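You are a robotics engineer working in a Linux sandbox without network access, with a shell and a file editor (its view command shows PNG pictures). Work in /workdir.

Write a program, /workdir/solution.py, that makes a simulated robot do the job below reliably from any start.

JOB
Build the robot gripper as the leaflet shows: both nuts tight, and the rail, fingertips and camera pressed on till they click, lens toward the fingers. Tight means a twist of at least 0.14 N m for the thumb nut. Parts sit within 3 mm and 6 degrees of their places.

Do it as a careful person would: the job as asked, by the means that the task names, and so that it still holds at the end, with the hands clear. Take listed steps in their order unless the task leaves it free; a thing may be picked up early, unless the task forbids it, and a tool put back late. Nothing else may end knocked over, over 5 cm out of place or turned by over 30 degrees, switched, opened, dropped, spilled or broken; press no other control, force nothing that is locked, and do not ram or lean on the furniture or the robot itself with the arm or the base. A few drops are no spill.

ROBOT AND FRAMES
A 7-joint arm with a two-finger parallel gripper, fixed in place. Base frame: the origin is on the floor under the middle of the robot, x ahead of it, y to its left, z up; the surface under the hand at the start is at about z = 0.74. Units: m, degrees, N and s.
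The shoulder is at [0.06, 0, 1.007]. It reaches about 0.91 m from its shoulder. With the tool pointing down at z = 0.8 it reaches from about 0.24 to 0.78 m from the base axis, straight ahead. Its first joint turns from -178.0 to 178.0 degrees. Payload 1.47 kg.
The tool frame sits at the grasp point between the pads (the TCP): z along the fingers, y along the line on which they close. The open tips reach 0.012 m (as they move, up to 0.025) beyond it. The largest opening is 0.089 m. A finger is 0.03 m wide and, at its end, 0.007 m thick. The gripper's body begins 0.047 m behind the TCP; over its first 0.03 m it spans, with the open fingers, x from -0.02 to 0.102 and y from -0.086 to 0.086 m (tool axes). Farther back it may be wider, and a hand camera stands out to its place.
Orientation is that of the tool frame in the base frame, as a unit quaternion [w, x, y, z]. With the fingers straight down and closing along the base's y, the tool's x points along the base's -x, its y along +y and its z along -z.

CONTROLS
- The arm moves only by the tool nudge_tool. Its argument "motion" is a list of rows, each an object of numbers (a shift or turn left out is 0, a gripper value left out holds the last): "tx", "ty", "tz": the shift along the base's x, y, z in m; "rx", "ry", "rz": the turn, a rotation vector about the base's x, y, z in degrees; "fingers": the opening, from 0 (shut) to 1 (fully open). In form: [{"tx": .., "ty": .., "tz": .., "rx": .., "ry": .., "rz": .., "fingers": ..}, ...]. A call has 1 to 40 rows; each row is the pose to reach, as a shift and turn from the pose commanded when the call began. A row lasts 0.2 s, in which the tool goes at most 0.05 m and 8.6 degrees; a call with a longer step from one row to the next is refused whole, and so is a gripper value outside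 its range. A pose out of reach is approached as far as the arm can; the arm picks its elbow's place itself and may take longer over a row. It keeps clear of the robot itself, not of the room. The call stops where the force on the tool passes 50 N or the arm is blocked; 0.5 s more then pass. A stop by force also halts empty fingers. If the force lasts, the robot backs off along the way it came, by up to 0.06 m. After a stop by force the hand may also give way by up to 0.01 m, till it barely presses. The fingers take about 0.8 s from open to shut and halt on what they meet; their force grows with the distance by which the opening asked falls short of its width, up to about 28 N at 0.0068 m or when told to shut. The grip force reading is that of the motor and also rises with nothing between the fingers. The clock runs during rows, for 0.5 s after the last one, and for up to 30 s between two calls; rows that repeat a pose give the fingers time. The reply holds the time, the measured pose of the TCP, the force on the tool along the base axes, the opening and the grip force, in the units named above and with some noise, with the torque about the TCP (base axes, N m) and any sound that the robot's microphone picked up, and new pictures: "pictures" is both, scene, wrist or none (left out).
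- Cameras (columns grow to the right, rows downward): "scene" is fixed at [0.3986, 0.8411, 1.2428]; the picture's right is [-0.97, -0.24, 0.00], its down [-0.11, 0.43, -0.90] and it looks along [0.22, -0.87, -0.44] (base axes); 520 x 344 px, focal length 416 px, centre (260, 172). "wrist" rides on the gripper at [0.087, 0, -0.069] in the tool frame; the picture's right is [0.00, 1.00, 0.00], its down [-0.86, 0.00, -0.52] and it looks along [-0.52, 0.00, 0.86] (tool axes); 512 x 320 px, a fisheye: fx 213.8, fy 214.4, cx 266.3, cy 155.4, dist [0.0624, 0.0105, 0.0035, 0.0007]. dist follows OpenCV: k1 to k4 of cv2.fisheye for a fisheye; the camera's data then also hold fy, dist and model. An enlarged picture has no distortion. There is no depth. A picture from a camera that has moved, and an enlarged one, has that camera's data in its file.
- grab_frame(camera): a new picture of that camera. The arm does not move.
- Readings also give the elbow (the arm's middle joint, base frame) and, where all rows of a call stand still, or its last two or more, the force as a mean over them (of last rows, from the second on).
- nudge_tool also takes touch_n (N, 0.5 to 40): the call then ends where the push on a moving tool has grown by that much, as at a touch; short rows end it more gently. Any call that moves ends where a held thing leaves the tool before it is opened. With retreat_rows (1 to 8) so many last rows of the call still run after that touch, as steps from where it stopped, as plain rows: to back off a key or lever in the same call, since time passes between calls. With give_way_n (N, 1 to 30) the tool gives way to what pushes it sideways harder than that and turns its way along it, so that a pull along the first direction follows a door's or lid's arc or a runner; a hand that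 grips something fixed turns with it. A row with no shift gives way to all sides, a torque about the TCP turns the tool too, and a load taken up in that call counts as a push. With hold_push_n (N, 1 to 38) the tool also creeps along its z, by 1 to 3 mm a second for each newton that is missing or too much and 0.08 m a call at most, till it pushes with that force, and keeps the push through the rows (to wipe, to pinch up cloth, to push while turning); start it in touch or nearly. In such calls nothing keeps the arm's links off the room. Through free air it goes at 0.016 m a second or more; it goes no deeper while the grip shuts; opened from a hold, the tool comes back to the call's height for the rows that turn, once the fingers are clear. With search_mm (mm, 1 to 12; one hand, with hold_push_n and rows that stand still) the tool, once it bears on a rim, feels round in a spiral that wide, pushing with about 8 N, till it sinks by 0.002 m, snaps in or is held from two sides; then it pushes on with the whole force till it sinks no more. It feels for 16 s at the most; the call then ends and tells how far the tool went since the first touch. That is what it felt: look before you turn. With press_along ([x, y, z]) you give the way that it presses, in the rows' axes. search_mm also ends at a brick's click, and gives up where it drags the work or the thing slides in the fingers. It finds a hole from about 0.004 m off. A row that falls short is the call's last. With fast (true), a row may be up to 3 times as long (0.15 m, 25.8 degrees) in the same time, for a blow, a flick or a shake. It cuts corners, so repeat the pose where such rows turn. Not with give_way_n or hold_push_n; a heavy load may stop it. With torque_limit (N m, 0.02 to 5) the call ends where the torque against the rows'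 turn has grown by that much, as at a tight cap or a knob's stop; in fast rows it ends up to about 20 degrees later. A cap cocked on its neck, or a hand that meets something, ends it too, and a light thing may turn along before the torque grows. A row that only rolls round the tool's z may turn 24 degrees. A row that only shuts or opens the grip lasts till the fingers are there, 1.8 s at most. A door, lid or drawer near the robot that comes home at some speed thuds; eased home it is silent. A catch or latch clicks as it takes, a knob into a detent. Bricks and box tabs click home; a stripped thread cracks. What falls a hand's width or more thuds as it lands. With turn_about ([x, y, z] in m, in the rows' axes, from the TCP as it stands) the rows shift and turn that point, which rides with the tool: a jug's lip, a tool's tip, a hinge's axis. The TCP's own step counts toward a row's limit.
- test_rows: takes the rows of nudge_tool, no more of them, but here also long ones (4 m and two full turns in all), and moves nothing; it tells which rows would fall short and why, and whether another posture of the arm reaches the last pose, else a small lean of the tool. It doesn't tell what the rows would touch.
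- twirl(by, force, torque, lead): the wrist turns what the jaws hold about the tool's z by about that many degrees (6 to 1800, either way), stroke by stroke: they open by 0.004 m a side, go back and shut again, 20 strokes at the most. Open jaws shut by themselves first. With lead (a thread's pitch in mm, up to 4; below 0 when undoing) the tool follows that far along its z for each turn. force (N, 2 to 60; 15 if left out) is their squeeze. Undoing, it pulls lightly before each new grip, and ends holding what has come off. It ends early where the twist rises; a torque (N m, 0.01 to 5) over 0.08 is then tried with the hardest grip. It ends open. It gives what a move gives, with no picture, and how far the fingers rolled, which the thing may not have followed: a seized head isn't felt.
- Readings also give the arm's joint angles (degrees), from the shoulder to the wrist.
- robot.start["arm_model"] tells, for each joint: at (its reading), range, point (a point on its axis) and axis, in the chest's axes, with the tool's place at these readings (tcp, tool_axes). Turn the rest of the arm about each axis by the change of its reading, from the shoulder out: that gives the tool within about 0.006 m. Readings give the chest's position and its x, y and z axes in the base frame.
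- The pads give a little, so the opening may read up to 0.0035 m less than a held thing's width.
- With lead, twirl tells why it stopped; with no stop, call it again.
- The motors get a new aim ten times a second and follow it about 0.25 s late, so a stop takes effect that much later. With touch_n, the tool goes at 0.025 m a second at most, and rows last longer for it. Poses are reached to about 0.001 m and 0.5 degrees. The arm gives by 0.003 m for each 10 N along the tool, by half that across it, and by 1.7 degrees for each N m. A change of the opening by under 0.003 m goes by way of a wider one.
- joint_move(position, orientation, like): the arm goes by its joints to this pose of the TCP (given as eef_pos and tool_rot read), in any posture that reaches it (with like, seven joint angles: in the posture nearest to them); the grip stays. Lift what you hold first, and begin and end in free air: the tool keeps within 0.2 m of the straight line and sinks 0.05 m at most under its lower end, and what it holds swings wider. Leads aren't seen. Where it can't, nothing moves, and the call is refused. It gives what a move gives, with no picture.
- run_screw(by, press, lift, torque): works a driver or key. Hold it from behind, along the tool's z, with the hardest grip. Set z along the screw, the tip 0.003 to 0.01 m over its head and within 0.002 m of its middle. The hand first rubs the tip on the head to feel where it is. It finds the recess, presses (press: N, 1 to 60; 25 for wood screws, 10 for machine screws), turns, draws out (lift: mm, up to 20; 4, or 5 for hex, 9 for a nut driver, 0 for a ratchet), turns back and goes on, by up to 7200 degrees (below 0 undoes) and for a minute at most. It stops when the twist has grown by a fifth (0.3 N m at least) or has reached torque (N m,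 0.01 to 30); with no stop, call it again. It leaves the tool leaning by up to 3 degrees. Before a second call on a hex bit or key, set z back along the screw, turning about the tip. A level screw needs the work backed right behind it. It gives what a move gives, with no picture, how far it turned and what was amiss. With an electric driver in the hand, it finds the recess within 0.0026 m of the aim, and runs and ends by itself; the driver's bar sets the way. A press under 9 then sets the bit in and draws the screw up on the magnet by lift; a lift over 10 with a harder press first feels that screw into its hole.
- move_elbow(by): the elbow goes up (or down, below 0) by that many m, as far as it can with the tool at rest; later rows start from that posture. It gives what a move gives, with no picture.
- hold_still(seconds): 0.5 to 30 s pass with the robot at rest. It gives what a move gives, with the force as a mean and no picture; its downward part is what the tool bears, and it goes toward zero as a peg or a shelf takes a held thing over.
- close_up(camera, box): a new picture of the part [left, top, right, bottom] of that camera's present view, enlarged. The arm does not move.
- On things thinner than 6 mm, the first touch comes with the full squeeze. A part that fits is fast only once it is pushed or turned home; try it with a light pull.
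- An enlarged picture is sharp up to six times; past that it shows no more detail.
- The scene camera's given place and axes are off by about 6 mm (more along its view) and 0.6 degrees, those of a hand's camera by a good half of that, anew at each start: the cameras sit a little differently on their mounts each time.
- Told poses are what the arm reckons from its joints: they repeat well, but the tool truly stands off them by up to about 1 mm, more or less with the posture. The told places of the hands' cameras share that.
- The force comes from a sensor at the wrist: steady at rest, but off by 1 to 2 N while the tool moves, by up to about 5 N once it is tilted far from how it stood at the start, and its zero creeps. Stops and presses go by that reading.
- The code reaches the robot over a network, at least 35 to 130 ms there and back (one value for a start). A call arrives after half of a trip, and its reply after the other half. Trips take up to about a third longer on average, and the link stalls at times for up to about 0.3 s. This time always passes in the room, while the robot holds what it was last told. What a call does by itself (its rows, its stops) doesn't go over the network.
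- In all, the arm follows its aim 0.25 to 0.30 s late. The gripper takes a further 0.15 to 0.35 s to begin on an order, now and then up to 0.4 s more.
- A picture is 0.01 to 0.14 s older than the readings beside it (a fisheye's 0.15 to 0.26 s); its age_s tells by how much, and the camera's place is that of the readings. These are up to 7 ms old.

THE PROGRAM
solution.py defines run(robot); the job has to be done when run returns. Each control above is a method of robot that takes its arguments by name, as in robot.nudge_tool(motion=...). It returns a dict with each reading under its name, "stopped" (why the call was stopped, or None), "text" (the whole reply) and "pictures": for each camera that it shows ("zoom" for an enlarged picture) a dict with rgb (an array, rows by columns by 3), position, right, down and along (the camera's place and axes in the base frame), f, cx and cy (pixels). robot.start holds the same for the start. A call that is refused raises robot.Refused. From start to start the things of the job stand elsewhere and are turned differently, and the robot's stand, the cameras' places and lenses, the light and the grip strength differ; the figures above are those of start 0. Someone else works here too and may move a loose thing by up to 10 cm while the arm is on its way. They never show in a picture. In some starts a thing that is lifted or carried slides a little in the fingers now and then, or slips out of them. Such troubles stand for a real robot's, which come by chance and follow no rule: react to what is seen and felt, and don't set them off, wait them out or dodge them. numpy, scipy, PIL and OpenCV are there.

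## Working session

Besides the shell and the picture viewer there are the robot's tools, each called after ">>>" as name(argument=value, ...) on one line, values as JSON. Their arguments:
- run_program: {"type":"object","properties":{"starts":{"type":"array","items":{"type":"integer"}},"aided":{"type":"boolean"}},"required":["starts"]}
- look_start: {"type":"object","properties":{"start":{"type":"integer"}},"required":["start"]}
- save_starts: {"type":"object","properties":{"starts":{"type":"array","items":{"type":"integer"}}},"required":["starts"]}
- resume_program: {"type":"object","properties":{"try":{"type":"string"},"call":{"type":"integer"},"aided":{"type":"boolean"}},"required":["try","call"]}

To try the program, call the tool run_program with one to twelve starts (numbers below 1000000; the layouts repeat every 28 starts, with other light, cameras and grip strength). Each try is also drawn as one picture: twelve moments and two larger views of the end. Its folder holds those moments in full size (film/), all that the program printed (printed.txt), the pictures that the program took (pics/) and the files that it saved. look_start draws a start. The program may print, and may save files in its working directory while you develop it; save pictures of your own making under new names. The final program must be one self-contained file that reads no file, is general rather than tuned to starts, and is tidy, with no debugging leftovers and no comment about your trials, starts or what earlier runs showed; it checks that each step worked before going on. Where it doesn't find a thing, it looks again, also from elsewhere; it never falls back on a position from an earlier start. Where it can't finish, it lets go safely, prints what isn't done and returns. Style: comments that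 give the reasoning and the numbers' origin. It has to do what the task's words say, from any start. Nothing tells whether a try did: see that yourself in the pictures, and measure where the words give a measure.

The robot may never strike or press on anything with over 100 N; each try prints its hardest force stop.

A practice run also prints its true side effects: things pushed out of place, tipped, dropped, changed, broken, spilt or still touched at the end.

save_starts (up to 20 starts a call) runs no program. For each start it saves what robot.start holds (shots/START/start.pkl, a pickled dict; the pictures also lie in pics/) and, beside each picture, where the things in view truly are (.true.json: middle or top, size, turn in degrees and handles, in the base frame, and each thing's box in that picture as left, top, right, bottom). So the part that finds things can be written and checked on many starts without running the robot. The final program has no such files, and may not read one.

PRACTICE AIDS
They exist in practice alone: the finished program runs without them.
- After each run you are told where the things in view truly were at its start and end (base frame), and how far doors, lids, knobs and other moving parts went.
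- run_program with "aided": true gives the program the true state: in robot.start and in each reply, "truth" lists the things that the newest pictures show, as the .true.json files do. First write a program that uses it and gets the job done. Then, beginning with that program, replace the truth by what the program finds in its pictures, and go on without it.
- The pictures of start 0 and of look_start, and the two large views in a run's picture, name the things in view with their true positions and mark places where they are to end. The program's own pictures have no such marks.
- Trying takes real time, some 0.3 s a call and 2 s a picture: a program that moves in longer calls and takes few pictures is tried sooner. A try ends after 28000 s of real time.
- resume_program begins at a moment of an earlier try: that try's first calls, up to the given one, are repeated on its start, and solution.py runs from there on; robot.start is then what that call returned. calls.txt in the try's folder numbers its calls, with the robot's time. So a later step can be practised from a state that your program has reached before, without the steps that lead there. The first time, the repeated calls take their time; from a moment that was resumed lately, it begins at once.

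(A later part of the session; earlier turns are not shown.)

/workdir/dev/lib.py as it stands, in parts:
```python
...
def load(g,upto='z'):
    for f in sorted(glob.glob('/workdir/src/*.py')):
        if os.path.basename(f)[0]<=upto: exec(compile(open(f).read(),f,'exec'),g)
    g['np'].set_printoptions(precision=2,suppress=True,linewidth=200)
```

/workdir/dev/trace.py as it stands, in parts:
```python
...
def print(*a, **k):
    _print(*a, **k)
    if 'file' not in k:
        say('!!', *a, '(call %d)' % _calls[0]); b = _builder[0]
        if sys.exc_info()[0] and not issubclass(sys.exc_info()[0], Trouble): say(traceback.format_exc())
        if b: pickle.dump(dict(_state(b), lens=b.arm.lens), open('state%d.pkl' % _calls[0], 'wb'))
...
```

>>> run_program(starts=[14,15,16,17,18,19,20,21,22,23,24,25])

```text
start 14: the program ran to its end; ended at 107 s after 54 calls; force stops 0; side effects: none; picture: runs/018_start14/film.png
truly, at the start (base frame, m): mounting foot middle [0.514, 0.034, 0.755], turned -180.0 degrees; palm housing middle [0.655, 0.452, 0.758], turned 23.0 degrees; servo motor middle [0.726, 0.338, 0.767], turned 80.0 degrees; servo crank middle [0.506, 0.187, 0.75], turned 163.0 degrees; finger slider middle [0.646, 0.132, 0.754], turned 180.0 degrees; drive link middle [0.47, -0.228, 0.744], turned 171.0 degrees; gripper finger middle [0.505, -0.128, 0.75], turned -103.0 degrees; finger slider middle [0.704, -0.001, 0.754], turned 126.0 degrees; drive link middle [0.627, -0.055, 0.744], turned -85.0 degrees; gripper finger middle [0.773, -0.011, 0.75], turned 166.0 degrees; camera post middle [0.714, -0.273, 0.791], turned -98.0 degrees; thumb nut middle [0.821, 0.369, 0.747], turned -14.0 degrees; thumb nut middle [0.492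, 0.276, 0.747], turned -163.0 degrees; slide rail middle [0.726, 0.152, 0.748], turned -81.0 degrees; rubber fingertip middle [0.642, -0.128, 0.756], turned -16.0 degrees; rubber fingertip middle [0.639, -0.252, 0.756], turned -117.0 degrees
truly, at the end (base frame, m): mounting foot middle [0.514, 0.034, 0.755], turned -180.0 degrees; palm housing middle [0.65, 0.374, 0.758], turned 25.0 degrees; servo motor middle [0.726, 0.338, 0.767], turned 80.0 degrees; servo crank middle [0.506, 0.187, 0.75], turned 163.0 degrees; finger slider middle [0.646, 0.132, 0.754], turned 180.0 degrees; drive link middle [0.47, -0.228, 0.744], turned 171.0 degrees; gripper finger middle [0.505, -0.128, 0.75], turned -103.0 degrees; finger slider middle [0.704, -0.001, 0.754], turned 126.0 degrees; drive link middle [0.627, -0.055, 0.744], turned -85.0 degrees; gripper finger middle [0.773, -0.011, 0.75], turned 166.0 degrees; camera post middle [0.714, -0.273, 0.791], turned -98.0 degrees; thumb nut middle [0.551, 0.056, 0.763], turned -49.0 degrees; thumb nut middle [0.508, 0.251, 0.747], turned -168.0 degrees; slide rail middle [0.726, 0.152, 0.748], turned -81.0 degrees; rubber fingertip middle [0.642, -0.128, 0.756], turned -16.0 degrees; rubber fingertip middle [0.639, -0.252, 0.756], turned -117.0 degrees
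plan 14 0 ['housing', 'first nut']
trouble the housing left the fingers
trouble no housing is to be found
trouble no housing is to be found
trouble no housing is to be found
trouble no housing is to be found
trouble the nut left the fingers
DROP first nut 15 18

start 15: the program ran to its end; ended at 168 s after 85 calls; force stops 0; side effects: gr nut on the floor; picture: runs/018_start15/film.png
truly, at the start (base frame, m): mounting foot middle [0.484, -0.01, 0.755], turned 179.0 degrees; palm housing middle [0.654, 0.161, 0.758], turned -94.0 degrees; servo motor middle [0.779, 0.357, 0.767], turned 8.0 degrees; servo crank middle [0.584, 0.357, 0.75], turned -141.0 degrees; finger slider middle [0.495, -0.389, 0.754], turned -93.0 degrees; drive link middle [0.603, -0.46, 0.744], turned -54.0 degrees; gripper finger middle [0.589, -0.258, 0.75], turned -145.0 degrees; finger slider middle [0.623, -0.18, 0.754], turned -164.0 degrees; drive link middle [0.484, -0.132, 0.744], turned -116.0 degrees; gripper finger middle [0.772, -0.06, 0.75], turned 23.0 degrees; camera post middle [0.808, -0.314, 0.791], turned -89.0 degrees; thumb nut middle [0.579, 0.153, 0.747], turned -96.0 degrees; thumb nut middle [0.474, 0.149, 0.747], turned 113.0 degrees; slide rail middle [0.639, -0.038, 0.748], turned -93.0 degrees; rubber fingertip middle [0.741, 0.063, 0.756], turned -93.0 degrees; rubber fingertip middle [0.579, -0.105, 0.756], turned 161.0 degrees
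truly, at the end (base frame, m): mounting foot middle [0.484, -0.01, 0.755], turned 179.0 degrees; palm housing middle [0.485, 0.006, 0.774], turned -1.0 degrees; servo motor middle [0.494, 0.003, 0.819], turned -1.0 degrees; servo crank middle [0.584, 0.357, 0.75], turned -141.0 degrees; finger slider middle [0.495, -0.389, 0.754], turned -93.0 degrees; drive link middle [0.603, -0.46, 0.744], turned -54.0 degrees; gripper finger middle [0.589, -0.258, 0.75], turned -145.0 degrees; finger slider middle [0.623, -0.18, 0.754], turned -164.0 degrees; drive link middle [0.484, -0.132, 0.744], turned -116.0 degrees; gripper finger middle [0.772, -0.06, 0.75], turned 23.0 degrees; camera post middle [0.808, -0.314, 0.791], turned -89.0 degrees; thumb nut middle [0.536, 0.026, 0.763], turned 101.0 degrees; slide rail middle [0.639, -0.038, 0.748], turned -93.0 degrees; rubber fingertip middle [0.741, 0.063, 0.756], turned -93.0 degrees; rubber fingertip middle [0.579, -0.105, 0.756], turned 161.0 degrees; wrist camera middle [0.676, -0.315, 0.755], turned -120.0 degrees
plan 15 1 ['first nut', 'second nut', 'servo']
DROP first nut 15 18
DROP second nut 20 23
DROP servo 27 30

start 16: the program ran to its end; ended at 147 s after 70 calls; force stops 0; side effects: none; picture: runs/018_start16/film.png
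truly, at the start (base frame, m): mounting foot middle [0.62, -0.158, 0.755], turned -95.0 degrees; palm housing middle [0.388, 0.06, 0.758], turned 33.0 degrees; servo motor middle [0.676, 0.298, 0.767], turned 39.0 degrees; servo crank middle [0.594, 0.244, 0.75], turned 121.0 degrees; finger slider middle [0.64, -0.488, 0.754], turned 14.0 degrees; drive link middle [0.48, -0.223, 0.744], turned 145.0 degrees; gripper finger middle [0.404, -0.083, 0.75], turned 59.0 degrees; finger slider middle [0.5, -0.365, 0.754], turned 150.0 degrees; drive link middle [0.585, -0.353, 0.744], turned -44.0 degrees; gripper finger middle [0.623, -0.563, 0.75], turned -111.0 degrees; camera post middle [0.756, -0.344, 0.791], turned -90.0 degrees; thumb nut middle [0.395, 0.219, 0.747], turned 139.0 degrees; thumb nut middle [0.662, 0.195, 0.747], turned -68.0 degrees; slide rail middle [0.631, 0.049, 0.748], turned 91.0 degrees; rubber fingertip middle [0.653, -0.297, 0.756], turned -99.0 degrees; rubber fingertip middle [0.715, -0.053, 0.756], turned -120.0 degrees
truly, at the end (base frame, m): mounting foot middle [0.62, -0.158, 0.755], turned -95.0 degrees; palm housing middle [0.635, -0.159, 0.774], turned -94.0 degrees; servo motor middle [0.776, -0.086, 0.757], turned -123.0 degrees; servo crank middle [0.594, 0.244, 0.75], turned 121.0 degrees; finger slider middle [0.64, -0.488, 0.754], turned 14.0 degrees; drive link middle [0.48, -0.223, 0.744], turned 145.0 degrees; gripper finger middle [0.404, -0.083, 0.75], turned 59.0 degrees; finger slider middle [0.5, -0.365, 0.754], turned 150.0 degrees; drive link middle [0.585, -0.353, 0.744], turned -44.0 degrees; gripper finger middle [0.623, -0.563, 0.75], turned -111.0 degrees; camera post middle [0.756, -0.344, 0.791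], turned -90.0 degrees; thumb nut middle [0.509, 0.132, 0.747], turned 122.0 degrees; thumb nut middle [0.629, -0.201, 0.773], turned 174.0 degrees; slide rail middle [0.631, 0.049, 0.748], turned 91.0 degrees; rubber fingertip middle [0.653, -0.297, 0.756], turned -99.0 degrees; rubber fingertip middle [0.715, -0.053, 0.756], turned -120.0 degrees
plan 16 1 ['servo', 'first nut', 'second nut']
DROP servo 16 19
DROP first nut 21 24
trouble the nut left the fingers
trouble no nut is to be found
trouble no nut is to be found
trouble no nut is to be found
trouble no nut is to be found

start 17: the program ran to its end; ended at 162 s after 76 calls; force stops 0; side effects: none; picture: runs/018_start17/film.png
truly, at the start (base frame, m): mounting foot middle [0.581, 0.07, 0.755], turned -94.0 degrees; palm housing middle [0.428, 0.284, 0.758], turned 63.0 degrees; servo motor middle [0.526, 0.45, 0.767], turned -1.0 degrees; servo crank middle [0.643, 0.267, 0.75], turned -17.0 degrees; finger slider middle [0.658, -0.178, 0.754], turned 176.0 degrees; drive link middle [0.461, 0.007, 0.744], turned 80.0 degrees; gripper finger middle [0.427, 0.127, 0.75], turned -39.0 degrees; finger slider middle [0.58, 0.199, 0.754], turned 158.0 degrees; drive link middle [0.576, -0.201, 0.744], turned -105.0 degrees; gripper finger middle [0.698, -0.285, 0.75], turned 21.0 degrees; camera post middle [0.754, -0.203, 0.791], turned -88.0 degrees; thumb nut middle [0.544, 0.361, 0.747], turned 22.0 degrees; thumb nut middle [0.699, 0.027, 0.747], turned 102.0 degrees; slide rail middle [0.806, 0.344, 0.748], turned -166.0 degrees; rubber fingertip middle [0.5, -0.148, 0.756], turned -179.0 degrees; wrist camera middle [0.638, -0.113, 0.755], turned 145.0 degrees
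truly, at the end (base frame, m): mounting foot middle [0.581, 0.07, 0.755], turned -94.0 degrees; palm housing middle [0.595, 0.068, 0.774], turned -94.0 degrees; servo motor middle [0.58, 0.069, 0.789], turned -94.0 degrees; servo crank middle [0.612, 0.121, 0.767], turned 95.0 degrees; finger slider middle [0.658, -0.178, 0.754], turned 176.0 degrees; drive link middle [0.461, 0.007, 0.744], turned 80.0 degrees; gripper finger middle [0.427, 0.127, 0.75], turned -39.0 degrees; finger slider middle [0.58, 0.199, 0.754], turned 158.0 degrees; drive link middle [0.576, -0.201, 0.744], turned -105.0 degrees; gripper finger middle [0.698, -0.285, 0.75], turned 21.0 degrees; camera post middle [0.754, -0.203, 0.791], turned -88.0 degrees; thumb nut middle [0.544, 0.361, 0.747], turned 22.0 degrees; thumb nut middle [0.705, 0.028, 0.747], turned 104.0 degrees; slide rail middle [0.664, 0.099, 0.756], turned -86.0 degrees; rubber fingertip middle [0.5, -0.148, 0.756], turned -179.0 degrees; rubber fingertip middle [0.883, -0.234, 0.756], turned 117.0 degrees
plan 17 4 ['rail', 'crank']
DROP rail 20 23
DROP crank 25 28

start 18: the program ran to its end; ended at 461 s after 295 calls; force stops 0; side effects: none; picture: runs/018_start18/film.png
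truly, at the start (base frame, m): mounting foot middle [0.473, -0.09, 0.755], turned 139.0 degrees; palm housing middle [0.535, 0.226, 0.758], turned -129.0 degrees; servo motor middle [0.836, 0.227, 0.767], turned 30.0 degrees; servo crank middle [0.513, 0.397, 0.75], turned -78.0 degrees; finger slider middle [0.421, -0.377, 0.754], turned -135.0 degrees; drive link middle [0.409, -0.291, 0.744], turned 99.0 degrees; gripper finger middle [0.69, -0.287, 0.75], turned 180.0 degrees; finger slider middle [0.623, -0.157, 0.754], turned 170.0 degrees; drive link middle [0.628, -0.425, 0.744], turned -178.0 degrees; gripper finger middle [0.739, -0.407, 0.75], turned -119.0 degrees; camera post middle [0.792, -0.31, 0.791], turned -90.0 degrees; thumb nut middle [0.644, 0.285, 0.747], turned -131.0 degrees; thumb nut middle [0.644, 0.15, 0.747], turned -160.0 degrees; slide rail middle [0.728, 0.071, 0.748], turned -77.0 degrees; rubber fingertip middle [0.63, -0.243, 0.756], turned -36.0 degrees; rubber fingertip middle [0.632, -0.094, 0.756], turned 84.0 degrees
truly, at the end (base frame, m): mounting foot middle [0.473, -0.09, 0.755], turned 139.0 degrees; palm housing middle [0.483, -0.078, 0.774], turned -40.0 degrees; servo motor middle [0.58, 0.02, 0.767], turned 90.0 degrees; servo crank middle [0.513, 0.397, 0.75], turned -78.0 degrees; finger slider middle [0.566, -0.179, 0.754], turned 138.0 degrees; drive link middle [0.409, -0.291, 0.744], turned 99.0 degrees; gripper finger middle [0.69, -0.287, 0.75], turned 180.0 degrees; finger slider middle [0.448, -0.005, 0.771], turned -116.0 degrees; drive link middle [0.628, -0.425, 0.744], turned -178.0 degrees; gripper finger middle [0.739, -0.407, 0.75], turned -119.0 degrees; camera post middle [0.792, -0.31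, 0.791], turned -90.0 degrees; thumb nut middle [0.644, 0.285, 0.747], turned -131.0 degrees; thumb nut middle [0.644, 0.15, 0.747], turned -160.0 degrees; slide rail middle [0.728, 0.071, 0.748], turned -77.0 degrees; rubber fingertip middle [0.63, -0.243, 0.756], turned -36.0 degrees; rubber fingertip middle [0.632, -0.094, 0.756], turned 84.0 degrees
plan 18 5 ['crank', 'first slider', 'second slider']
At the servo: the servo left the fingers.
At the servo: the arm fell short of its goal.
At the servo: the arm fell short of its goal.
At the servo: the arm fell short of its goal.
At the servo: the arm fell short of its goal.
At the servo: the arm fell short of its goal.
At the servo: the arm fell short of its goal.
At the servo: the arm fell short of its goal.
At the servo: the arm fell short of its goal.
At the servo: the arm fell short of its goal.
At the servo: the arm fell short of its goal.
At the servo: the arm fell short of its goal.
At the servo: the arm fell short of its goal.
At the servo: the arm fell short of its goal.
trouble the arm fell short of its goal
trouble the arm fell short of its goal
trouble the arm fell short of its goal
trouble the arm fell short of its goal
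trouble the arm fell short of its goal
trouble the arm fell short of its goal
DROP first slider 47 46
trouble the arm fell short of its goal
trouble the arm fell short of its goal
trouble the arm fell short of its goal
trouble the slider lies otherwise than it seemed
trouble the arm fell short of its goal
DROP second slider 49 50

start 19: the program ran to its end; ended at 202 s after 103 calls; force stops 0; side effects: none; picture: runs/018_start19/film.png
truly, at the start (base frame, m): mounting foot middle [0.491, 0.124, 0.755], turned -167.0 degrees; palm housing middle [0.44, 0.381, 0.758], turned -40.0 degrees; servo motor middle [0.649, 0.012, 0.767], turned -13.0 degrees; servo crank middle [0.569, 0.281, 0.75], turned 143.0 degrees; finger slider middle [0.587, -0.104, 0.754], turned 79.0 degrees; drive link middle [0.551, -0.247, 0.744], turned 90.0 degrees; gripper finger middle [0.705, 0.203, 0.75], turned 69.0 degrees; finger slider middle [0.805, -0.163, 0.754], turned 86.0 degrees; drive link middle [0.699, -0.24, 0.744], turned 130.0 degrees; gripper finger middle [0.648, -0.335, 0.75], turned -95.0 degrees; camera post middle [0.742, -0.16, 0.791], turned -90.0 degrees; thumb nut middle [0.5, 0.021, 0.747], turned 105.0 degrees; thumb nut middle [0.568, 0.503, 0.747], turned -134.0 degrees; slide rail middle [0.688, 0.384, 0.748], turned -100.0 degrees; rubber fingertip middle [0.784, -0.239, 0.756], turned 176.0 degrees; rubber fingertip middle [0.614, -0.195, 0.756], turned 7.0 degrees
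truly, at the end (base frame, m): mounting foot middle [0.491, 0.124, 0.755], turned -167.0 degrees; palm housing middle [0.488, 0.139, 0.774], turned 13.0 degrees; servo motor middle [0.491, 0.124, 0.789], turned 13.0 degrees; servo crank middle [0.495, 0.215, 0.747], turned -168.0 degrees; finger slider middle [0.667, -0.077, 0.754], turned 93.0 degrees; drive link middle [0.551, -0.247, 0.744], turned 90.0 degrees; gripper finger middle [0.705, 0.203, 0.75], turned 69.0 degrees; finger slider middle [0.805, -0.163, 0.754], turned 86.0 degrees; drive link middle [0.523, 0.136, 0.806], turned 167.0 degrees; gripper finger middle [0.648, -0.335, 0.75], turned -95.0 degrees; camera post middle [0.742, -0.16, 0.791], turned -90.0 degrees; thumb nut middle [0.5, 0.021, 0.747], turned 105.0 degrees; thumb nut middle [0.568, 0.503, 0.747], turned -134.0 degrees; slide rail middle [0.491, 0.124, 0.8], turned -167.0 degrees; rubber fingertip middle [0.614, -0.195, 0.756], turned 7.0 degrees; wrist camera middle [0.425, -0.013, 0.755], turned 60.0 degrees
plan 19 5 ['first slider', 'crank', 'first link']
DROP first slider 23 26
DROP crank 28 31
DROP first link 33 36

start 20: the program ran to its end; ended at 288 s after 138 calls; force stops 0; side effects: none; picture: runs/018_start20/film.png
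truly, at the start (base frame, m): mounting foot middle [0.526, -0.001, 0.755], turned 85.0 degrees; palm housing middle [0.689, 0.208, 0.758], turned 124.0 degrees; servo motor middle [0.533, 0.266, 0.767], turned -154.0 degrees; servo crank middle [0.53, 0.147, 0.75], turned 161.0 degrees; finger slider middle [0.782, 0.051, 0.754], turned 114.0 degrees; drive link middle [0.671, 0.056, 0.744], turned -27.0 degrees; gripper finger middle [0.614, -0.336, 0.75], turned 5.0 degrees; finger slider middle [0.491, -0.304, 0.754], turned -19.0 degrees; drive link middle [0.857, -0.101, 0.744], turned -153.0 degrees; gripper finger middle [0.697, -0.055, 0.75], turned -2.0 degrees; camera post middle [0.832, -0.33, 0.791], turned -78.0 degrees; thumb nut middle [0.721, 0.429, 0.747], turned 44.0 degrees; thumb nut middle [0.662, 0.328, 0.747], turned 67.0 degrees; slide rail middle [0.854, 0.19, 0.748], turned -96.0 degrees; rubber fingertip middle [0.642, -0.206, 0.756], turned 102.0 degrees; rubber fingertip middle [0.463, -0.128, 0.756], turned -175.0 degrees
truly, at the end (base frame, m): mounting foot middle [0.526, -0.001, 0.755], turned 85.0 degrees; palm housing middle [0.542, -0.002, 0.774], turned -95.0 degrees; servo motor middle [0.527, -0.001, 0.789], turned 84.0 degrees; servo crank middle [0.527, -0.001, 0.813], turned 84.0 degrees; finger slider middle [0.547, 0.06, 0.822], turned 84.0 degrees; drive link middle [0.564, -0.016, 0.784], turned 73.0 degrees; gripper finger middle [0.614, -0.336, 0.75], turned 5.0 degrees; finger slider middle [0.526, -0.075, 0.822], turned -90.0 degrees; drive link middle [0.857, -0.101, 0.744], turned -153.0 degrees; gripper finger middle [0.697, -0.055, 0.75], turned -2.0 degrees; camera post middle [0.832, -0.33, 0.791],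 turned -78.0 degrees; thumb nut middle [0.721, 0.429, 0.747], turned 44.0 degrees; thumb nut middle [0.662, 0.328, 0.747], turned 67.0 degrees; slide rail middle [0.527, -0.001, 0.8], turned -96.0 degrees; rubber fingertip middle [0.642, -0.206, 0.756], turned 102.0 degrees; rubber fingertip middle [0.463, -0.128, 0.756], turned -175.0 degrees
plan 20 6 ['first slider', 'first link', 'second slider']
At the housing: the housing is not where it was.
trouble the slider lies otherwise than it seemed
DROP first slider 33 36
DROP first link 38 41
DROP second slider 43 46

start 21: the program ran to its end; ended at 579 s after 259 calls; force stops 0; side effects: none; picture: runs/018_start21/film.png
truly, at the start (base frame, m): mounting foot middle [0.575, -0.095, 0.755], turned -90.0 degrees; palm housing middle [0.523, 0.093, 0.758], turned 150.0 degrees; servo motor middle [0.659, 0.323, 0.767], turned -35.0 degrees; servo crank middle [0.642, 0.254, 0.75], turned -116.0 degrees; finger slider middle [0.722, -0.43, 0.754], turned -129.0 degrees; drive link middle [0.401, -0.018, 0.744], turned -116.0 degrees; gripper finger middle [0.409, -0.293, 0.75], turned 76.0 degrees; finger slider middle [0.599, -0.31, 0.754], turned 83.0 degrees; drive link middle [0.441, -0.538, 0.744], turned -37.0 degrees; gripper finger middle [0.441, -0.118, 0.75], turned -19.0 degrees; camera post middle [0.74, -0.347, 0.791], turned -90.0 degrees; thumb nut middle [0.585, -0.233, 0.747], turned 53.0 degrees; thumb nut middle [0.674, -0.092, 0.747], turned 11.0 degrees; slide rail middle [0.685, 0.116, 0.748], turned -113.0 degrees; rubber fingertip middle [0.736, -0.089, 0.756], turned 32.0 degrees; rubber fingertip middle [0.549, -0.417, 0.756], turned 140.0 degrees
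truly, at the end (base frame, m): mounting foot middle [0.575, -0.095, 0.755], turned -90.0 degrees; palm housing middle [0.591, -0.095, 0.774], turned -90.0 degrees; servo motor middle [0.576, -0.095, 0.789], turned -90.0 degrees; servo crank middle [0.576, -0.094, 0.813], turned -91.0 degrees; finger slider middle [0.575, -0.035, 0.816], turned 90.0 degrees; drive link middle [0.536, -0.061, 0.76], turned -104.0 degrees; gripper finger middle [0.615, -0.147, 0.799], turned -8.0 degrees; finger slider middle [0.576, -0.156, 0.816], turned -90.0 degrees; drive link middle [0.588, -0.161, 0.834], turned -88.0 degrees; gripper finger middle [0.441, -0.118, 0.75], turned -19.0 degrees; camera post middle [0.74, -0.347, 0.791], turned -90.0 degrees; thumb nut middle [0.585, -0.233, 0.747], turned 53.0 degrees; thumb nut middle [0.674, -0.092, 0.747], turned 11.0 degrees; slide rail middle [0.576, -0.095, 0.8], turned 90.0 degrees; rubber fingertip middle [0.736, -0.089, 0.756], turned 32.0 degrees; rubber fingertip middle [0.549, -0.417, 0.756], turned 140.0 degrees
plan 21 8 ['first link', 'second link', 'first finger']
At the servo: the servo left the fingers.
At the servo: the servo met something where it was to be set down.
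While setting a part down: the servo met something where it was to be set down.
At the servo: the servo is not where it was.
At the crank: the crank left the fingers.
DROP first link 60 63
DROP second link 65 68
DROP first finger 72 75

start 22: the program ran to its end; ended at 335 s after 172 calls; force stops 0; side effects: none; picture: runs/018_start22/film.png
truly, at the start (base frame, m): mounting foot middle [0.575, 0.005, 0.755], turned -90.0 degrees; palm housing middle [0.615, 0.447, 0.758], turned 160.0 degrees; servo motor middle [0.48, 0.084, 0.767], turned -112.0 degrees; servo crank middle [0.701, 0.038, 0.75], turned 16.0 degrees; finger slider middle [0.535, -0.2, 0.754], turned -177.0 degrees; drive link middle [0.681, -0.034, 0.744], turned 49.0 degrees; gripper finger middle [0.443, -0.172, 0.75], turned 92.0 degrees; finger slider middle [0.343, -0.235, 0.754], turned -46.0 degrees; drive link middle [0.603, -0.3, 0.744], turned 130.0 degrees; gripper finger middle [0.454, -0.048, 0.75], turned -54.0 degrees; camera post middle [0.723, -0.262, 0.791], turned -81.0 degrees; thumb nut middle [0.587, 0.225, 0.747], turned -29.0 degrees; thumb nut middle [0.655, 0.161, 0.747], turned 21.0 degrees; slide rail middle [0.735, 0.195, 0.748], turned -90.0 degrees; rubber fingertip middle [0.452, -0.347, 0.756], turned -72.0 degrees; rubber fingertip middle [0.584, -0.433, 0.756], turned -16.0 degrees
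truly, at the end (base frame, m): mounting foot middle [0.575, 0.005, 0.755], turned -90.0 degrees; palm housing middle [0.591, 0.006, 0.774], turned -90.0 degrees; servo motor middle [0.576, 0.006, 0.789], turned -90.0 degrees; servo crank middle [0.576, 0.006, 0.813], turned 91.0 degrees; finger slider middle [0.575, 0.067, 0.816], turned 90.0 degrees; drive link middle [0.681, -0.034, 0.744], turned 49.0 degrees; gripper finger middle [0.597, -0.149, 0.75], turned -45.0 degrees; finger slider middle [0.576, -0.056, 0.816], turned -90.0 degrees; drive link middle [0.58, -0.004, 0.816], turned -113.0 degrees; gripper finger middle [0.454, -0.048, 0.75], turned -54.0 degrees; camera post middle [0.627, 0.005, 0.809], turned -91.0 degrees; thumb nut middle [0.587, 0.225, 0.747], turned -29.0 degrees; thumb nut middle [0.655, 0.161, 0.747], turned 21.0 degrees; slide rail middle [0.575, 0.006, 0.8], turned -89.0 degrees; rubber fingertip middle [0.452, -0.347, 0.756], turned -72.0 degrees; rubber fingertip middle [0.584, -0.433, 0.756], turned -16.0 degrees
plan 22 8 ['second link', 'first finger', 'post']
At the housing: there is no free way for the hand.
At the housing: there is no free way for the hand.
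At the housing: there is no free way for the hand.
At the crank: the crank does not sit in the fingers as it should.
While setting a part down: the crank left the fingers.
DROP second link 39 42
trouble the finger lies otherwise than it seemed
DROP first finger 47 50
DROP post 52 55

start 23: the program ran to its end; ended at 407 s after 194 calls; force stops 0; side effects: none; picture: runs/018_start23/film.png
truly, at the start (base frame, m): mounting foot middle [0.575, 0.055, 0.755], turned -90.0 degrees; palm housing middle [0.498, 0.258, 0.758], turned 60.0 degrees; servo motor middle [0.745, 0.461, 0.767], turned -42.0 degrees; servo crank middle [0.601, 0.323, 0.75], turned -3.0 degrees; finger slider middle [0.704, -0.019, 0.754], turned -41.0 degrees; drive link middle [0.732, 0.103, 0.744], turned 107.0 degrees; gripper finger middle [0.381, -0.17, 0.75], turned -29.0 degrees; finger slider middle [0.55, -0.09, 0.754], turned 180.0 degrees; drive link middle [0.485, -0.147, 0.744], turned 73.0 degrees; gripper finger middle [0.81, -0.255, 0.75], turned 146.0 degrees; camera post middle [0.728, -0.241, 0.791], turned -93.0 degrees; thumb nut middle [0.711, 0.348, 0.747], turned -134.0 degrees; thumb nut middle [0.446, 0.119, 0.747], turned -113.0 degrees; slide rail middle [0.693, 0.2, 0.748], turned 8.0 degrees; rubber fingertip middle [0.461, -0.011, 0.756], turned 144.0 degrees; rubber fingertip middle [0.474, -0.27, 0.756], turned 7.0 degrees
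truly, at the end (base frame, m): mounting foot middle [0.575, 0.055, 0.755], turned -90.0 degrees; palm housing middle [0.589, 0.055, 0.774], turned -90.0 degrees; servo motor middle [0.574, 0.056, 0.789], turned -90.0 degrees; servo crank middle [0.574, 0.056, 0.813], turned -90.0 degrees; finger slider middle [0.574, -0.005, 0.816], turned -90.0 degrees; drive link middle [0.586, 0.033, 0.816], turned -102.0 degrees; gripper finger middle [0.621, 0.013, 0.778], turned -12.0 degrees; finger slider middle [0.575, 0.116, 0.816], turned 90.0 degrees; drive link middle [0.561, 0.078, 0.816], turned -104.0 degrees; gripper finger middle [0.81, -0.255, 0.75], turned 146.0 degrees; camera post middle [0.48, -0.141, 0.747], turned -139.0 degrees; thumb nut middle [0.711, 0.348, 0.747], turned -134.0 degrees; thumb nut middle [0.446, 0.119, 0.747], turned -113.0 degrees; slide rail middle [0.574, 0.055, 0.8], turned 90.0 degrees; rubber fingertip middle [0.461, -0.011, 0.756], turned 144.0 degrees; rubber fingertip middle [0.553, -0.176, 0.749], turned -12.0 degrees
plan 23 10 ['first finger', 'second finger', 'first fingertip']
DROP first finger 42 45
trouble the arm fell short of its goal
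trouble nudge_tool was refused (row 1 steps farther than a row can; nothing moved)
trouble the arm fell short of its goal
trouble nudge_tool was refused (row 1 steps farther than a row can; nothing moved)
trouble nudge_tool was refused (row 1 steps farther than a row can; nothing moved)
trouble the arm fell short of its goal
DROP first fingertip 49 50

start 24: the program ran to its end; ended at 602 s after 296 calls; force stops 0; side effects: none; picture: runs/018_start24/film.png
truly, at the start (base frame, m): mounting foot middle [0.575, 0.305, 0.755], turned -90.0 degrees; palm housing middle [0.504, 0.589, 0.758], turned 50.0 degrees; servo motor middle [0.629, 0.608, 0.767], turned 142.0 degrees; servo crank middle [0.624, 0.451, 0.75], turned 135.0 degrees; finger slider middle [0.714, 0.342, 0.754], turned -123.0 degrees; drive link middle [0.599, -0.124, 0.744], turned -122.0 degrees; gripper finger middle [0.486, 0.043, 0.75], turned -64.0 degrees; finger slider middle [0.437, 0.255, 0.754], turned -98.0 degrees; drive link middle [0.52, 0.117, 0.744], turned -44.0 degrees; gripper finger middle [0.748, 0.091, 0.75], turned -154.0 degrees; camera post middle [0.733, 0.022, 0.791], turned -66.0 degrees; thumb nut middle [0.544, 0.455, 0.747], turned 109.0 degrees; thumb nut middle [0.425, 0.395, 0.747], turned 118.0 degrees; slide rail middle [0.739, 0.519, 0.748], turned 98.0 degrees; rubber fingertip middle [0.725, 0.218, 0.756], turned 103.0 degrees; rubber fingertip middle [0.571, -0.016, 0.756], turned -80.0 degrees
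truly, at the end (base frame, m): mounting foot middle [0.575, 0.305, 0.755], turned -90.0 degrees; palm housing middle [0.59, 0.306, 0.774], turned -90.0 degrees; servo motor middle [0.574, 0.306, 0.789], turned 90.0 degrees; servo crank middle [0.574, 0.306, 0.813], turned 89.0 degrees; finger slider middle [0.573, 0.367, 0.816], turned 91.0 degrees; drive link middle [0.561, 0.329, 0.816], turned -101.0 degrees; gripper finger middle [0.573, 0.372, 0.854], turned 90.0 degrees; finger slider middle [0.575, 0.246, 0.816], turned -90.0 degrees; drive link middle [0.587, 0.284, 0.816], turned 77.0 degrees; gripper finger middle [0.575, 0.242, 0.854], turned -90.0 degrees; camera post middle [0.672, 0.258, 0.753], turned -149.0 degrees; thumb nut middle [0.544, 0.455, 0.747], turned 109.0 degrees; thumb nut middle [0.425, 0.395, 0.747], turned 118.0 degrees; slide rail middle [0.574, 0.306, 0.8], turned 91.0 degrees; rubber fingertip middle [0.719, 0.226, 0.749], turned -150.0 degrees; rubber fingertip middle [0.571, 0.072, 0.749], turned 96.0 degrees
plan 24 12 ['first fingertip', 'second fingertip', 'post', 'camera']
At the servo: the servo left the fingers.
At the second slider: the slider left the fingers.
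At the second slider: the slider lies otherwise than it seemed.
At the second slider: the slider does not sit in the fingers as it should.
While setting a part down: the slider does not sit in the fingers as it should.
DROP first fingertip 70 73
DROP second fingertip 75 78
DROP post 80 83
trouble the camera lies otherwise than it seemed
DROP camera 86 89

start 25: the program ran to its end; ended at 540 s after 276 calls; force stops 0; side effects: none; picture: runs/018_start25/film.png
truly, at the start (base frame, m): mounting foot middle [0.422, -0.028, 0.755], turned 91.0 degrees; palm housing middle [0.47, 0.189, 0.758], turned 38.0 degrees; servo motor middle [0.76, 0.358, 0.767], turned 150.0 degrees; servo crank middle [0.663, 0.326, 0.75], turned 138.0 degrees; finger slider middle [0.386, -0.223, 0.754], turned 144.0 degrees; drive link middle [0.638, -0.309, 0.744], turned -172.0 degrees; gripper finger middle [0.612, -0.138, 0.75], turned -164.0 degrees; finger slider middle [0.593, -0.06, 0.754], turned -175.0 degrees; drive link middle [0.776, -0.384, 0.744], turned 157.0 degrees; gripper finger middle [0.546, -0.381, 0.75], turned -26.0 degrees; camera post middle [0.747, -0.296, 0.791], turned -93.0 degrees; thumb nut middle [0.638, 0.138, 0.747], turned 56.0 degrees; thumb nut middle [0.7, 0.052, 0.747], turned -55.0 degrees; slide rail middle [0.737, 0.189, 0.748], turned 79.0 degrees; rubber fingertip middle [0.495, -0.193, 0.756], turned 75.0 degrees; rubber fingertip middle [0.549, -0.19, 0.756], turned -102.0 degrees
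truly, at the end (base frame, m): mounting foot middle [0.422, -0.028, 0.755], turned 91.0 degrees; palm housing middle [0.437, -0.027, 0.774], turned -89.0 degrees; servo motor middle [0.422, -0.027, 0.789], turned 91.0 degrees; servo crank middle [0.422, -0.027, 0.813], turned 89.0 degrees; finger slider middle [0.423, -0.088, 0.816], turned -90.0 degrees; drive link middle [0.436, -0.05, 0.816], turned -102.0 degrees; gripper finger middle [0.423, -0.091, 0.854], turned -90.0 degrees; finger slider middle [0.421, 0.035, 0.816], turned 91.0 degrees; drive link middle [0.408, -0.004, 0.816], turned -101.0 degrees; gripper finger middle [0.421, 0.039, 0.854], turned 90.0 degrees; camera post middle [0.473, -0.026, 0.809], turned -89.0 degrees; thumb nut middle [0.638, 0.138, 0.747], turned 56.0 degrees; thumb nut middle [0.7, 0.052, 0.747], turned -55.0 degrees; slide rail middle [0.422, -0.027, 0.8], turned -89.0 degrees; rubber fingertip middle [0.391, -0.188, 0.749], turned -110.0 degrees; rubber fingertip middle [0.468, -0.001, 0.772], turned 178.0 degrees
plan 25 12 ['camera', 'post', 'first fingertip', 'second fingertip']
At the rail: the rail is not where it was.
At the rail: the rail lies otherwise than it seemed.
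At the second link: the slider is out of its place.
DROP camera 62 65
DROP post 67 70
DROP first fingertip 72 75
DROP second fingertip 77 80
```

```bash
cd /workdir && cat dev/tr.sh && grep -n -m3 -B14 -A3 'fell short' runs/018_start18/trace.txt | cut -c1-200 | head -60
```

```text
#!/bin/bash
# tr.sh RUN 'from' 'to' : compact trace
sed -n "/== $2/,/== ${3:-zzzz}/p" /workdir/runs/$1/trace.txt | sed -E 's/ spread\[[^]]*\]//; s/ +/ /g; s/\[ /[/g; s/ \]/]/g; s/-0\. /0 /g; s/([0-9])\. /\1 /g; s/([0-9])\.\]/\1]/g' | sed -E 's/it sank and bears again, or is held from two sides/SANK/; s/the tool went since the first touch/since/; s/hold_push_n/push/' | cut -c1-${W:-220}
84-  #60 t114 10r d[ 48.7 -25.6  51.3] f0.42  -> went[ 48.9 -25.   50.5] z851.0 F[ 0.4 -0.1  0.1] gap37.2
85-  wide v20 servo: share 1.00 n189 d[-0.9  0.4  0. ] r[ 0.   0.  -0.1]
86-  wide v20 servo: share 0.64 n91 d[ 6.  -0.5 -0. ] r[ 0.   0.  -0.2]
87-  wide v20 servo: share 0.64 n91 d[ 6.  -0.5 -0. ] r[ 0.   0.  -0.2]
88-  wide v20 servo: share 1.00 n189 d[-0.9  0.4  0. ] r[ 0.   0.  -0.1]
89-  #62 t117 14r d[ -0.6   0.8 -54.9] touch_n=4 -> went[ -0.5   0.9 -55.1] z795.9 F[ 0.1  0.1 -0.1] gap37.2
90-  #63 t119 1r d[0. 0. 0.] f0.00  -> went[0.  0.  0.1] z796.0 F[0.  0.  0.2] gap28.0
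91- put_in servo 
92-  #64 t120 move_elbow by=0.2 -> went[-0.1  0.  -0.1] z795.9 F[-0.2  0.1 -0.1] gap28.0 {'out of reach, approached as far as the arm can': 'row 1'}
93-     j [-6.8, 52.4, 18.1, 69.5, 163.5, -60.7, -139.2] [0.04, 0.01, 0.01]
94-  #65 t123 15r d[-105.6 -110.5   61.1]  -> went[ -96.8 -102.5   66.7] z862.6 F[-0.2 -0.4 -1. ] gap28.0 {'out of reach, approached as far as the arm can': 'row 13 (row 13: joint 6, 7 at its end (1 i
95-  #66 t124 move_elbow by=0.2 -> went[ 0.   0.5 -0.2] z862.4 F[-0.1 -0.3 -0.8] gap28.0 {'out of reach, approached as far as the arm can': 'row 1'}
96-     j [-60.4, 79.8, 97.9, 106.3, 102.0, -94.5, -175.6] [0.06, -0.01, -0.01]
97-  #67 t125 4r d[-8.8 -8.5 -5.4]  -> went[-3.5  0.4 -0.2] z862.2 F[-0.3 -0.6 -0.6] gap28.0 {'out of reach, approached as far as the arm can': 'row 2 (row 2: joint 6, 7 at its end (1 is at the should
98:!! At the servo: the arm fell short of its goal. (call 67)
99- put_aside 
100- set_down 
101-  #68 t126 move_elbow by=0.2 -> went[0.1 0.  0.1] z862.3 F[-0.3 -0.7 -0.4] gap28.0 {'out of reach, approached as far as the arm can': 'row 1'}
--
121-  #79 t144 7r d[126.2 132.5 -12. ] f0.42  -> went[125.9 131.9 -11.8] z851.8 F[ 0.  -0.4  0. ] gap37.2
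122-  wide v23 servo: share 1.00 n190 d[-0.8  0.4  0. ] r[-0.   0.  -0.1]
123-  wide v23 servo: share 0.55 n79 d[-0.6  0.1  0. ] r[ 0.   0.  -1.5]
124-  wide v23 servo: share 0.55 n79 d[-0.6  0.1  0. ] r[ 0.   0.  -1.5]
125-  wide v23 servo: share 1.00 n190 d[-0.8  0.4  0. ] r[-0.   0.  -0.1]
126-  #81 t147 14r d[  0.8  -0.2 -55. ] touch_n=4 -> went[  0.2   0.1 -55.5] z796.3 F[ 0.  -0.4 -0.3] gap37.2
127-  #82 t148 1r d[0. 0. 0.] f0.00  -> went[ 0.1  0.1 -0.2] z796.1 F[ 0.2 -0.6 -0.5] gap28.0
128- put_in servo 
129-  #83 t150 move_elbow by=0.2 -> went[-0.1 -0.3  0. ] z796.1 F[-0.1 -0.3  0.2] gap28.0 {'out of reach, approached as far as the arm can': 'row 1'}
130-     j [-9.7, 53.4, 24.0, 69.4, 158.0, -61.7, -163.9] [0.06, -0.01, 0.0]
131-  #84 t153 11r d[-107.2 -109.6   61. ]  -> went[-90.3 -96.6  67.2] z863.3 F[-0.1 -0.3 -0.9] gap28.0 {'out of reach, approached as far as the arm can': 'row 9 (row 9: joint 6, 7 at its end (1 is at
132-  #85 t154 move_elbow by=0.2 -> went[ 0.   0.3 -0.2] z863.1 F[-0.1 -0.5 -0.8] gap28.0 {'out of reach, approached as far as the arm can': 'row 1'}
133-     j [-58.6, 79.5, 97.5, 104.3, 102.0, -94.6, -175.2] [0.09, -0.02, 0.01]
134-  #86 t154 4r d[-16.9 -13.3  -6. ]  -> went[-2.3  0.2 -0.1] z863.0 F[-0.5 -0.3 -0.8] gap28.0 {'out of reach, approached as far as the arm can': 'row 1 (row 1: joint 6, 7 at its end (1 is at the sh
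135:!! At the servo: the arm fell short of its goal. (call 86)
136- put_aside 
137- set_down 
138-  #87 t155 move_elbow by=0.2 -> went[ 0.1 -0.1  0. ] z863.0 F[-0.4 -0.3 -0.8] gap28.0 {'out of reach, approached as far as the arm can': 'row 1'}
--
148-  #94 t166 move_elbow by=0.2 -> went[0.  0.3 0. ] z831.6 F[ 0.2 -0.6 -0.4] gap37.2 {'out of reach, approached as far as the arm can': 'row 1'}
149-     j [-6.5, 49.9, 17.8, 67.7, 164.7, -64.7, -167.9] [0.1, 0.03, -0.01]
150-  #95 t168 7r d[-127.3 -133.5   32.4] f1.00  -> went[-127.6 -133.8   31.5] z863.1 F[-0.4 -0.5 -0.6] gap88.8
151-  wide v25 build: share 0.93 n645 d[ 0.2  0.4 -0.2] r[ 0. -0. -0.]
152-  fit v25 foot: share 0.90 n243 d[ 0.1  0.1 -0. ] r[ 0.  -0.  -0.1]
153-  fit v25 housing: share 0.96 n406 d[-0. -0.  0.] r[-0. -0. -0.]
154-== servo  try 5 (call 96) cpu 17
155- take servo cost-1.3 w34 lean0 tcp[-0.    0.   56.22]
156-  #97 t171 move_elbow by=0.2 -> went[ 0.2 -0.3  0.3] z863.4 F[ 0.2 -0.6 -0.6] gap88.8 {'out of reach, approached as far as the arm can': 'row 1'}
157-     j [-68.7, 55.2, 83.3, 110.0, 121.6, -73.3, -174.9] [0.08, 0.02, 0.0]
158-  #98 t172 11r d[127.1 133.4 -12.2] f0.48  -> went[26.5 20.7 -2.1] z861.3 F[ 0.  -0.7  0.3] gap42.8 {'out of reach, approached as far as the arm can': 'row 3 (row 3: joint 6, 7 at its end (1 is at
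159-  #99 t173 move_elbow by=0.2 -> went[-0.1  0.   0. ] z861.3 F[-0.1 -1.  -0.1] gap42.8 {'out of reach, approached as far as the arm can': 'row 1'}
160-     j [-61.9, 80.1, 98.0, 106.7, 101.7, -94.7, -175.3] [0.16, -0.02, 0.0]
161-  #100 t174 9r d[100.7 112.7 -10.1] f0.48  -> went[ 0.3  1.6 -1. ] z860.3 F[ 0.  -0.7 -0.3] gap42.8 {'out of reach, approached as far as the arm can': 'row 1 (row 1: joint 6, 7 at its end (1 is at
162:!! At the servo: the arm fell short of its goal. (call 100)
163- inspect all
164-  #101 t175 move_elbow by=0.2 -> went[0.1 0.1 0.1] z860.4 F[-0.2 -0.8 -0.5] gap42.8 {'out of reach, approached as far as the arm can': 'row 1'}
165-     j [-61.7, 80.2, 97.8, 106.6, 101.7, -94.6, -175.7] [0.12, -0.03, -0.01]
```

```bash
cd /workdir && grep -n -m2 -B12 -A3 'fell short' runs/018_start23/trace.txt | cut -c1-200 | head -50
```

```text
277-  fit v47 post: share 0.98 n106 d[-0.3  0.   0. ] r[ 0.1 -1.1  0.1]
278-  wide v47 post: share 0.98 n109 d[-0.4  0.   0. ] r[ 0.1 -1.1  0.1]
279-  #162 t341 9r d[  0.1   0.1 -11. ] touch_n=3 -> went[  0.6   0.7 -11.1] z774.3 F[ 0.  -0.3 -1.5] gap16.0
280-  #163 t344 19r d[ -0.1  -0.1 -11. ] touch_n=2 -> went[-0.5 -0.2 -3.6] z770.7 F[-0.2  0.3 -0.7] gap16.0 STOP row 11: touch
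281-  #164 t345 1r d[0. 0. 0.] f0.28  -> went[ 0.4 -1.1 -0.1] z770.6 F[-0.2  0.4 -1.3] gap25.3
282-  #165 t346 3r d[ 11.5 -13.4  30.6]  -> went[ 12.2 -12.7  30.9] z801.5 F[ 0.1  0.2 -1.3] gap25.3
283-== second finger  try 1 (call 165) cpu 31
284- take finger cost25.5 w14 lean40 tcp[ 0.   26.23 -5.68]
285-  #166 t348 move_elbow by=0.2 -> went[-0.2 -0.2 -0.5] z801.0 F[ 0.2  0.4 -1.4] gap25.3 {'out of reach, approached as far as the arm can': 'row 1'}
286-     j [-37.6, 71.9, 36.4, 48.9, 160.4, -91.1, -143.6] [0.02, 0.1, 0.02]
287-  #167 t349 17r d[ 253.9 -156.    17.3] f0.47  -> went[ 25.  -13.3   2.6] z803.6 F[ 0.3  0.  -1. ] gap42.0 {'out of reach, approached as far as the arm can': 'row 3 (row 3: joint 5, 6 at its end (
288-  #168 t351 37r d[ 228.9 -142.7   14.7] f0.47  -> went[ 5.2 -3.4  0.5] z804.1 F[ 0.   0.1 -1.1] gap42.0 {'out of reach, approached as far as the arm can': 'row 3 (row 3: joint 5, 6 at its end (1 i
289:!! trouble the arm fell short of its goal (call 168)
290-== second finger  try 2 (call 168) cpu 32
291- take finger cost26.6 w14 lean40 tcp[ 0.   26.23 -5.68]
292-  #169 t353 40r d[159.5 -94.7  10.2] f0.47  -> went[ 4.7 -2.   1.1] z805.2 F[-0.1  0.1 -1.2] gap42.0 {'out of reach, approached as far as the arm can': 'row 3 (row 3: joint 5, 6 at its end (1 is a
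293-REFUSED nudge_tool row 1 steps farther than a row can; nothing moved
294-!! trouble nudge_tool was refused (row 1 steps farther than a row can; nothing moved) (call 169)
295-== second finger  try 3 (call 169) cpu 33
296- take finger cost27.5 w14 lean40 tcp[ 0.   26.23 -5.68]
297-  #170 t355 34r d[ 219.  -137.3   13.1] f0.47  -> went[ 3.2 -1.8  0.2] z805.4 F[-0.2  0.2 -1.2] gap42.0 {'out of reach, approached as far as the arm can': 'row 2 (row 2: joint 6 at its end (1 is a
298-  #171 t356 34r d[ 215.8 -135.5   12.9] f0.47  -> went[ 2.8 -1.9  2.8] z808.2 F[-0.4 -0.2 -1. ] gap42.0 {'out of reach, approached as far as the arm can': 'row 2 (row 2: joint 6 at its end (1 is a
299:!! trouble the arm fell short of its goal (call 171)
300-== second finger  try 4 (call 171) cpu 34
301- take finger cost28.6 w14 lean40 tcp[ 0.   26.23 -5.68]
302-  #172 t358 40r d[160.2 -96.7   7.6] f0.47  -> went[ 3.3 -1.   3.5] z811.7 F[ 0.1  0.5 -1.1] gap42.0 {'out of reach, approached as far as the arm can': 'row 3 (row 3: joint 6 at its end (1 is at t
```

```bash
cd /workdir && sed -n '48,84p' runs/018_start18/trace.txt | grep -v -E '^  (wide|fit)' | cut -c1-170; echo; sed -n '262,276p' runs/018_start23/trace.txt | grep -v -E '^  (wide|fit)' | cut -c1-170; python - <<'EOF'
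import pickle
d=pickle.load(open('/workdir/shots/18/start.pkl','rb'))
m=d['arm_model']; print(m if len(str(m))<1800 else str(m)[:1800])
EOF
grep -h -A0 '     j \[' runs/01[678]*/trace.txt | python -c "
import sys,re,numpy as np
J=np.array([eval(l.split(']')[0].split('j ')[1]+']') for l in sys.stdin]); print(len(J), (J[:,5]<0).sum(), np.percentile(np.abs(J),[50,90,99],axis=0).round())"
```

```text
  #41 t76 14r d[  0.4   1.  -55. ] touch_n=4 -> went[  0.3   0.2 -55.4] z795.9 F[ 0.1 -0.5 -0.2] gap43.1
  #42 t78 1r d[0. 0. 0.] f0.00  -> went[0.1 0.  0.2] z796.1 F[ 0.3 -0.2 -0.2] gap33.9
 put_in servo 
  #43 t80 10r d[-106.9 -109.9   61. ]  -> went[-66.2 -79.4  67.2] z863.3 F[-0.3 -2.1  0. ] gap0.0 STOP row 8: the held thing left the tool
!! At the servo: the servo left the fingers. (call 43)
  #44 t81 move_elbow by=0.2 -> went[ 0.6  3.3 -0.3] z863.0 F[-0.1 -0.4 -0.5] gap0.0 {'out of reach, approached as far as the arm can': 'row 1'}
     j [24.8, 6.9, -32.2, 128.4, 5.0, 45.7, 14.3] [0.07, -0.01, 0.01]
  #45 t83 7r d[-36.7  11.9 115. ] f1.00  -> went[-37.   11.7 114.7] z977.7 F[ 0.2  0.  -0.5] gap88.5
  detect(1 scans): new ['servo r0.50 z757 up[0. 1. 0.]']; missing []
 inspect all
  #47 t84 move_elbow by=0.2 -> went[0.1 0.3 0.5] z978.2 F[ 0.4 -0.6  0.1] gap88.5 {'out of reach, approached as far as the arm can': 'row 1'}
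     j [4.1, -22.6, -9.6, 143.0, -5.8, 41.5, 4.4] [0.08, 0.03, 0.02]
  #48 t87 8r d[ -23.4  -68.5 -114.2] f1.00  -> went[ -23.7  -69.4 -114.6] z863.6 F[-0.1 -0.3 -0.5] gap88.5
== servo  try 2 (call 49) cpu 12
 take servo cost12.7 w28 lean35 tcp[ -0.   -26.42  38.3 ]
  #50 t93 20r d[ 96.3  35.1 -35.4] f0.42  -> went[ 97.1  35.6 -35.4] z828.2 F[-0.8  0.1 -0.2] gap37.2
  #52 t96 14r d[  4.1  30.6 -45. ] touch_n=4 -> went[  4.   30.8 -45.2] z783.0 F[-1.1  0.  -0.2] gap37.2
  #53 t98 1r d[0. 0. 0.] f0.00  -> went[ 0.  -0.1  0.2] z783.2 F[-0.8  0.   0.2] gap28.0
 set_down  
  #54 t103 21r d[ 2.1 79.1  9. ]  -> went[ 1.7 79.5  8.7] z791.9 F[ 1.1 -0.7 -0.5] gap28.0
  #56 t105 6r d[  0.    0.  -10.5] touch_n=3 -> went[  0.3   0.  -10. ] z781.9 F[ 0.4 -1.  -0.3] gap28.0
  #57 t106 19r d[ -0.   -0.1 -11.1] touch_n=2 -> went[-0.3 -0.2 -1.9] z780.0 F[ 0.7 -1.2  1.1] gap28.0 STOP row 7: touch
  #58 t108 1r d[0. 0. 0.] f0.42  -> went[0. 0. 0.] z780.0 F[ 0.6 -1.4  0.5] gap37.2
  #59 t109 3r d[-25.3  13.4  20.1]  -> went[-25.4  12.6  20.5] z800.5 F[ 0.8 -0.8  0.2] gap37.2
== servo  try 3 (call 59) cpu 13
 take servo cost-1.6 w28 lean0 tcp[-0.   -0.   56.57]
  #60 t114 10r d[ 48.7 -25.6  51.3] f0.42  -> went[ 48.9 -25.   50.5] z851.0 F[ 0.4 -0.1  0.1] gap37.2

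    ~~~~~~~~~~~^^^^^^^^^^^^^^^^^
  File "solution.py", line 2414, in put_in
    raise Dropped()
<run_path>.Dropped

== second finger  try 0 (call 154) cpu 27
 make_way second finger finger
 take post cost22.0 w16 lean50 tcp[ -0.   -17.21  49.94]
  #155 t328 24r d[ 101.6 -263.  -103.3] f0.28  -> went[ 101.8 -263.5 -102.8] z829.8 F[0.1 0.5 1.1] gap24.9
  #157 t331 14r d[ 42.5   0.2 -35.9] touch_n=4 -> went[ 42.2   0.6 -36.4] z793.4 F[-0.5  0.1  1.4] gap24.9
  #158 t332 1r d[0. 0. 0.] f0.00  -> went[-0.1 -0.1  0. ] z793.4 F[0.2 0.  1.3] gap16.0
  #159 t334 6r d[-0.1 -0.1 15.2] touch_n=15 -> went[ 0.2  0.4 15.5] z808.9 F[-0.1  0.2  1.1] gap16.0
 set_down  
  #160 t338 17r d[-224.8  101.   -23.3]  -> went[-225.1  100.6  -23.5] z785.4 F[-0.4  0.4 -1.7] gap16.0
{'at': [41.89, 1.83, 1.79, 99.56, -0.07, 78.59, -136.35], 'range': [[-175.0, 175.0], [-116.0, 118.0], [-175.0, 175.0], [-3.0, 181.0], [-175.0, 175.0], [-95.0, 178.0], [-175.0, 175.0]], 'point': [[0.06, 0.0, 0.0], [0.06, 0.0, 0.0], [0.067, 0.0062, 0.2929], [0.1049, 0.0425, 0.2912], [0.3588, 0.2849, 0.2995], [0.3588, 0.2849, 0.2995], [0.4138, 0.3374, 0.2026]], 'axis': [[0.0, 0.0, 1.0], [-0.6677, 0.7444, 0.0], [0.0237, 0.0213, 0.9995], [-0.6905, 0.7233, 0.001], [0.7089, 0.6771, -0.1974], [-0.6907, 0.7231, -0.0003], [0.0006, 0.0001, -1.0]], 'slides': [False, False, False, False, False, False, False], 'tcp': [0.4139, 0.3374, 0.0528], 'tool_axes': [[-1.0, -0.0006, -0.0005], [-0.0006, 1.0, 0.0001], [0.0006, 0.0001, -1.0]]}Traceback (most recent call last):
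  File "<string>", line 3, in <module>
    J=np.array([eval(l.split(']')[0].split('j ')[1]+']') for l in sys.stdin]); print(len(J), (J[:,5]<0).sum(), np.percentile(np.abs(J),[50,90,99],axis=0).round())
                     ~~~~~~~~~~~~~~~~~~~~~~~~~~~^^^
IndexError: list index out of range
```

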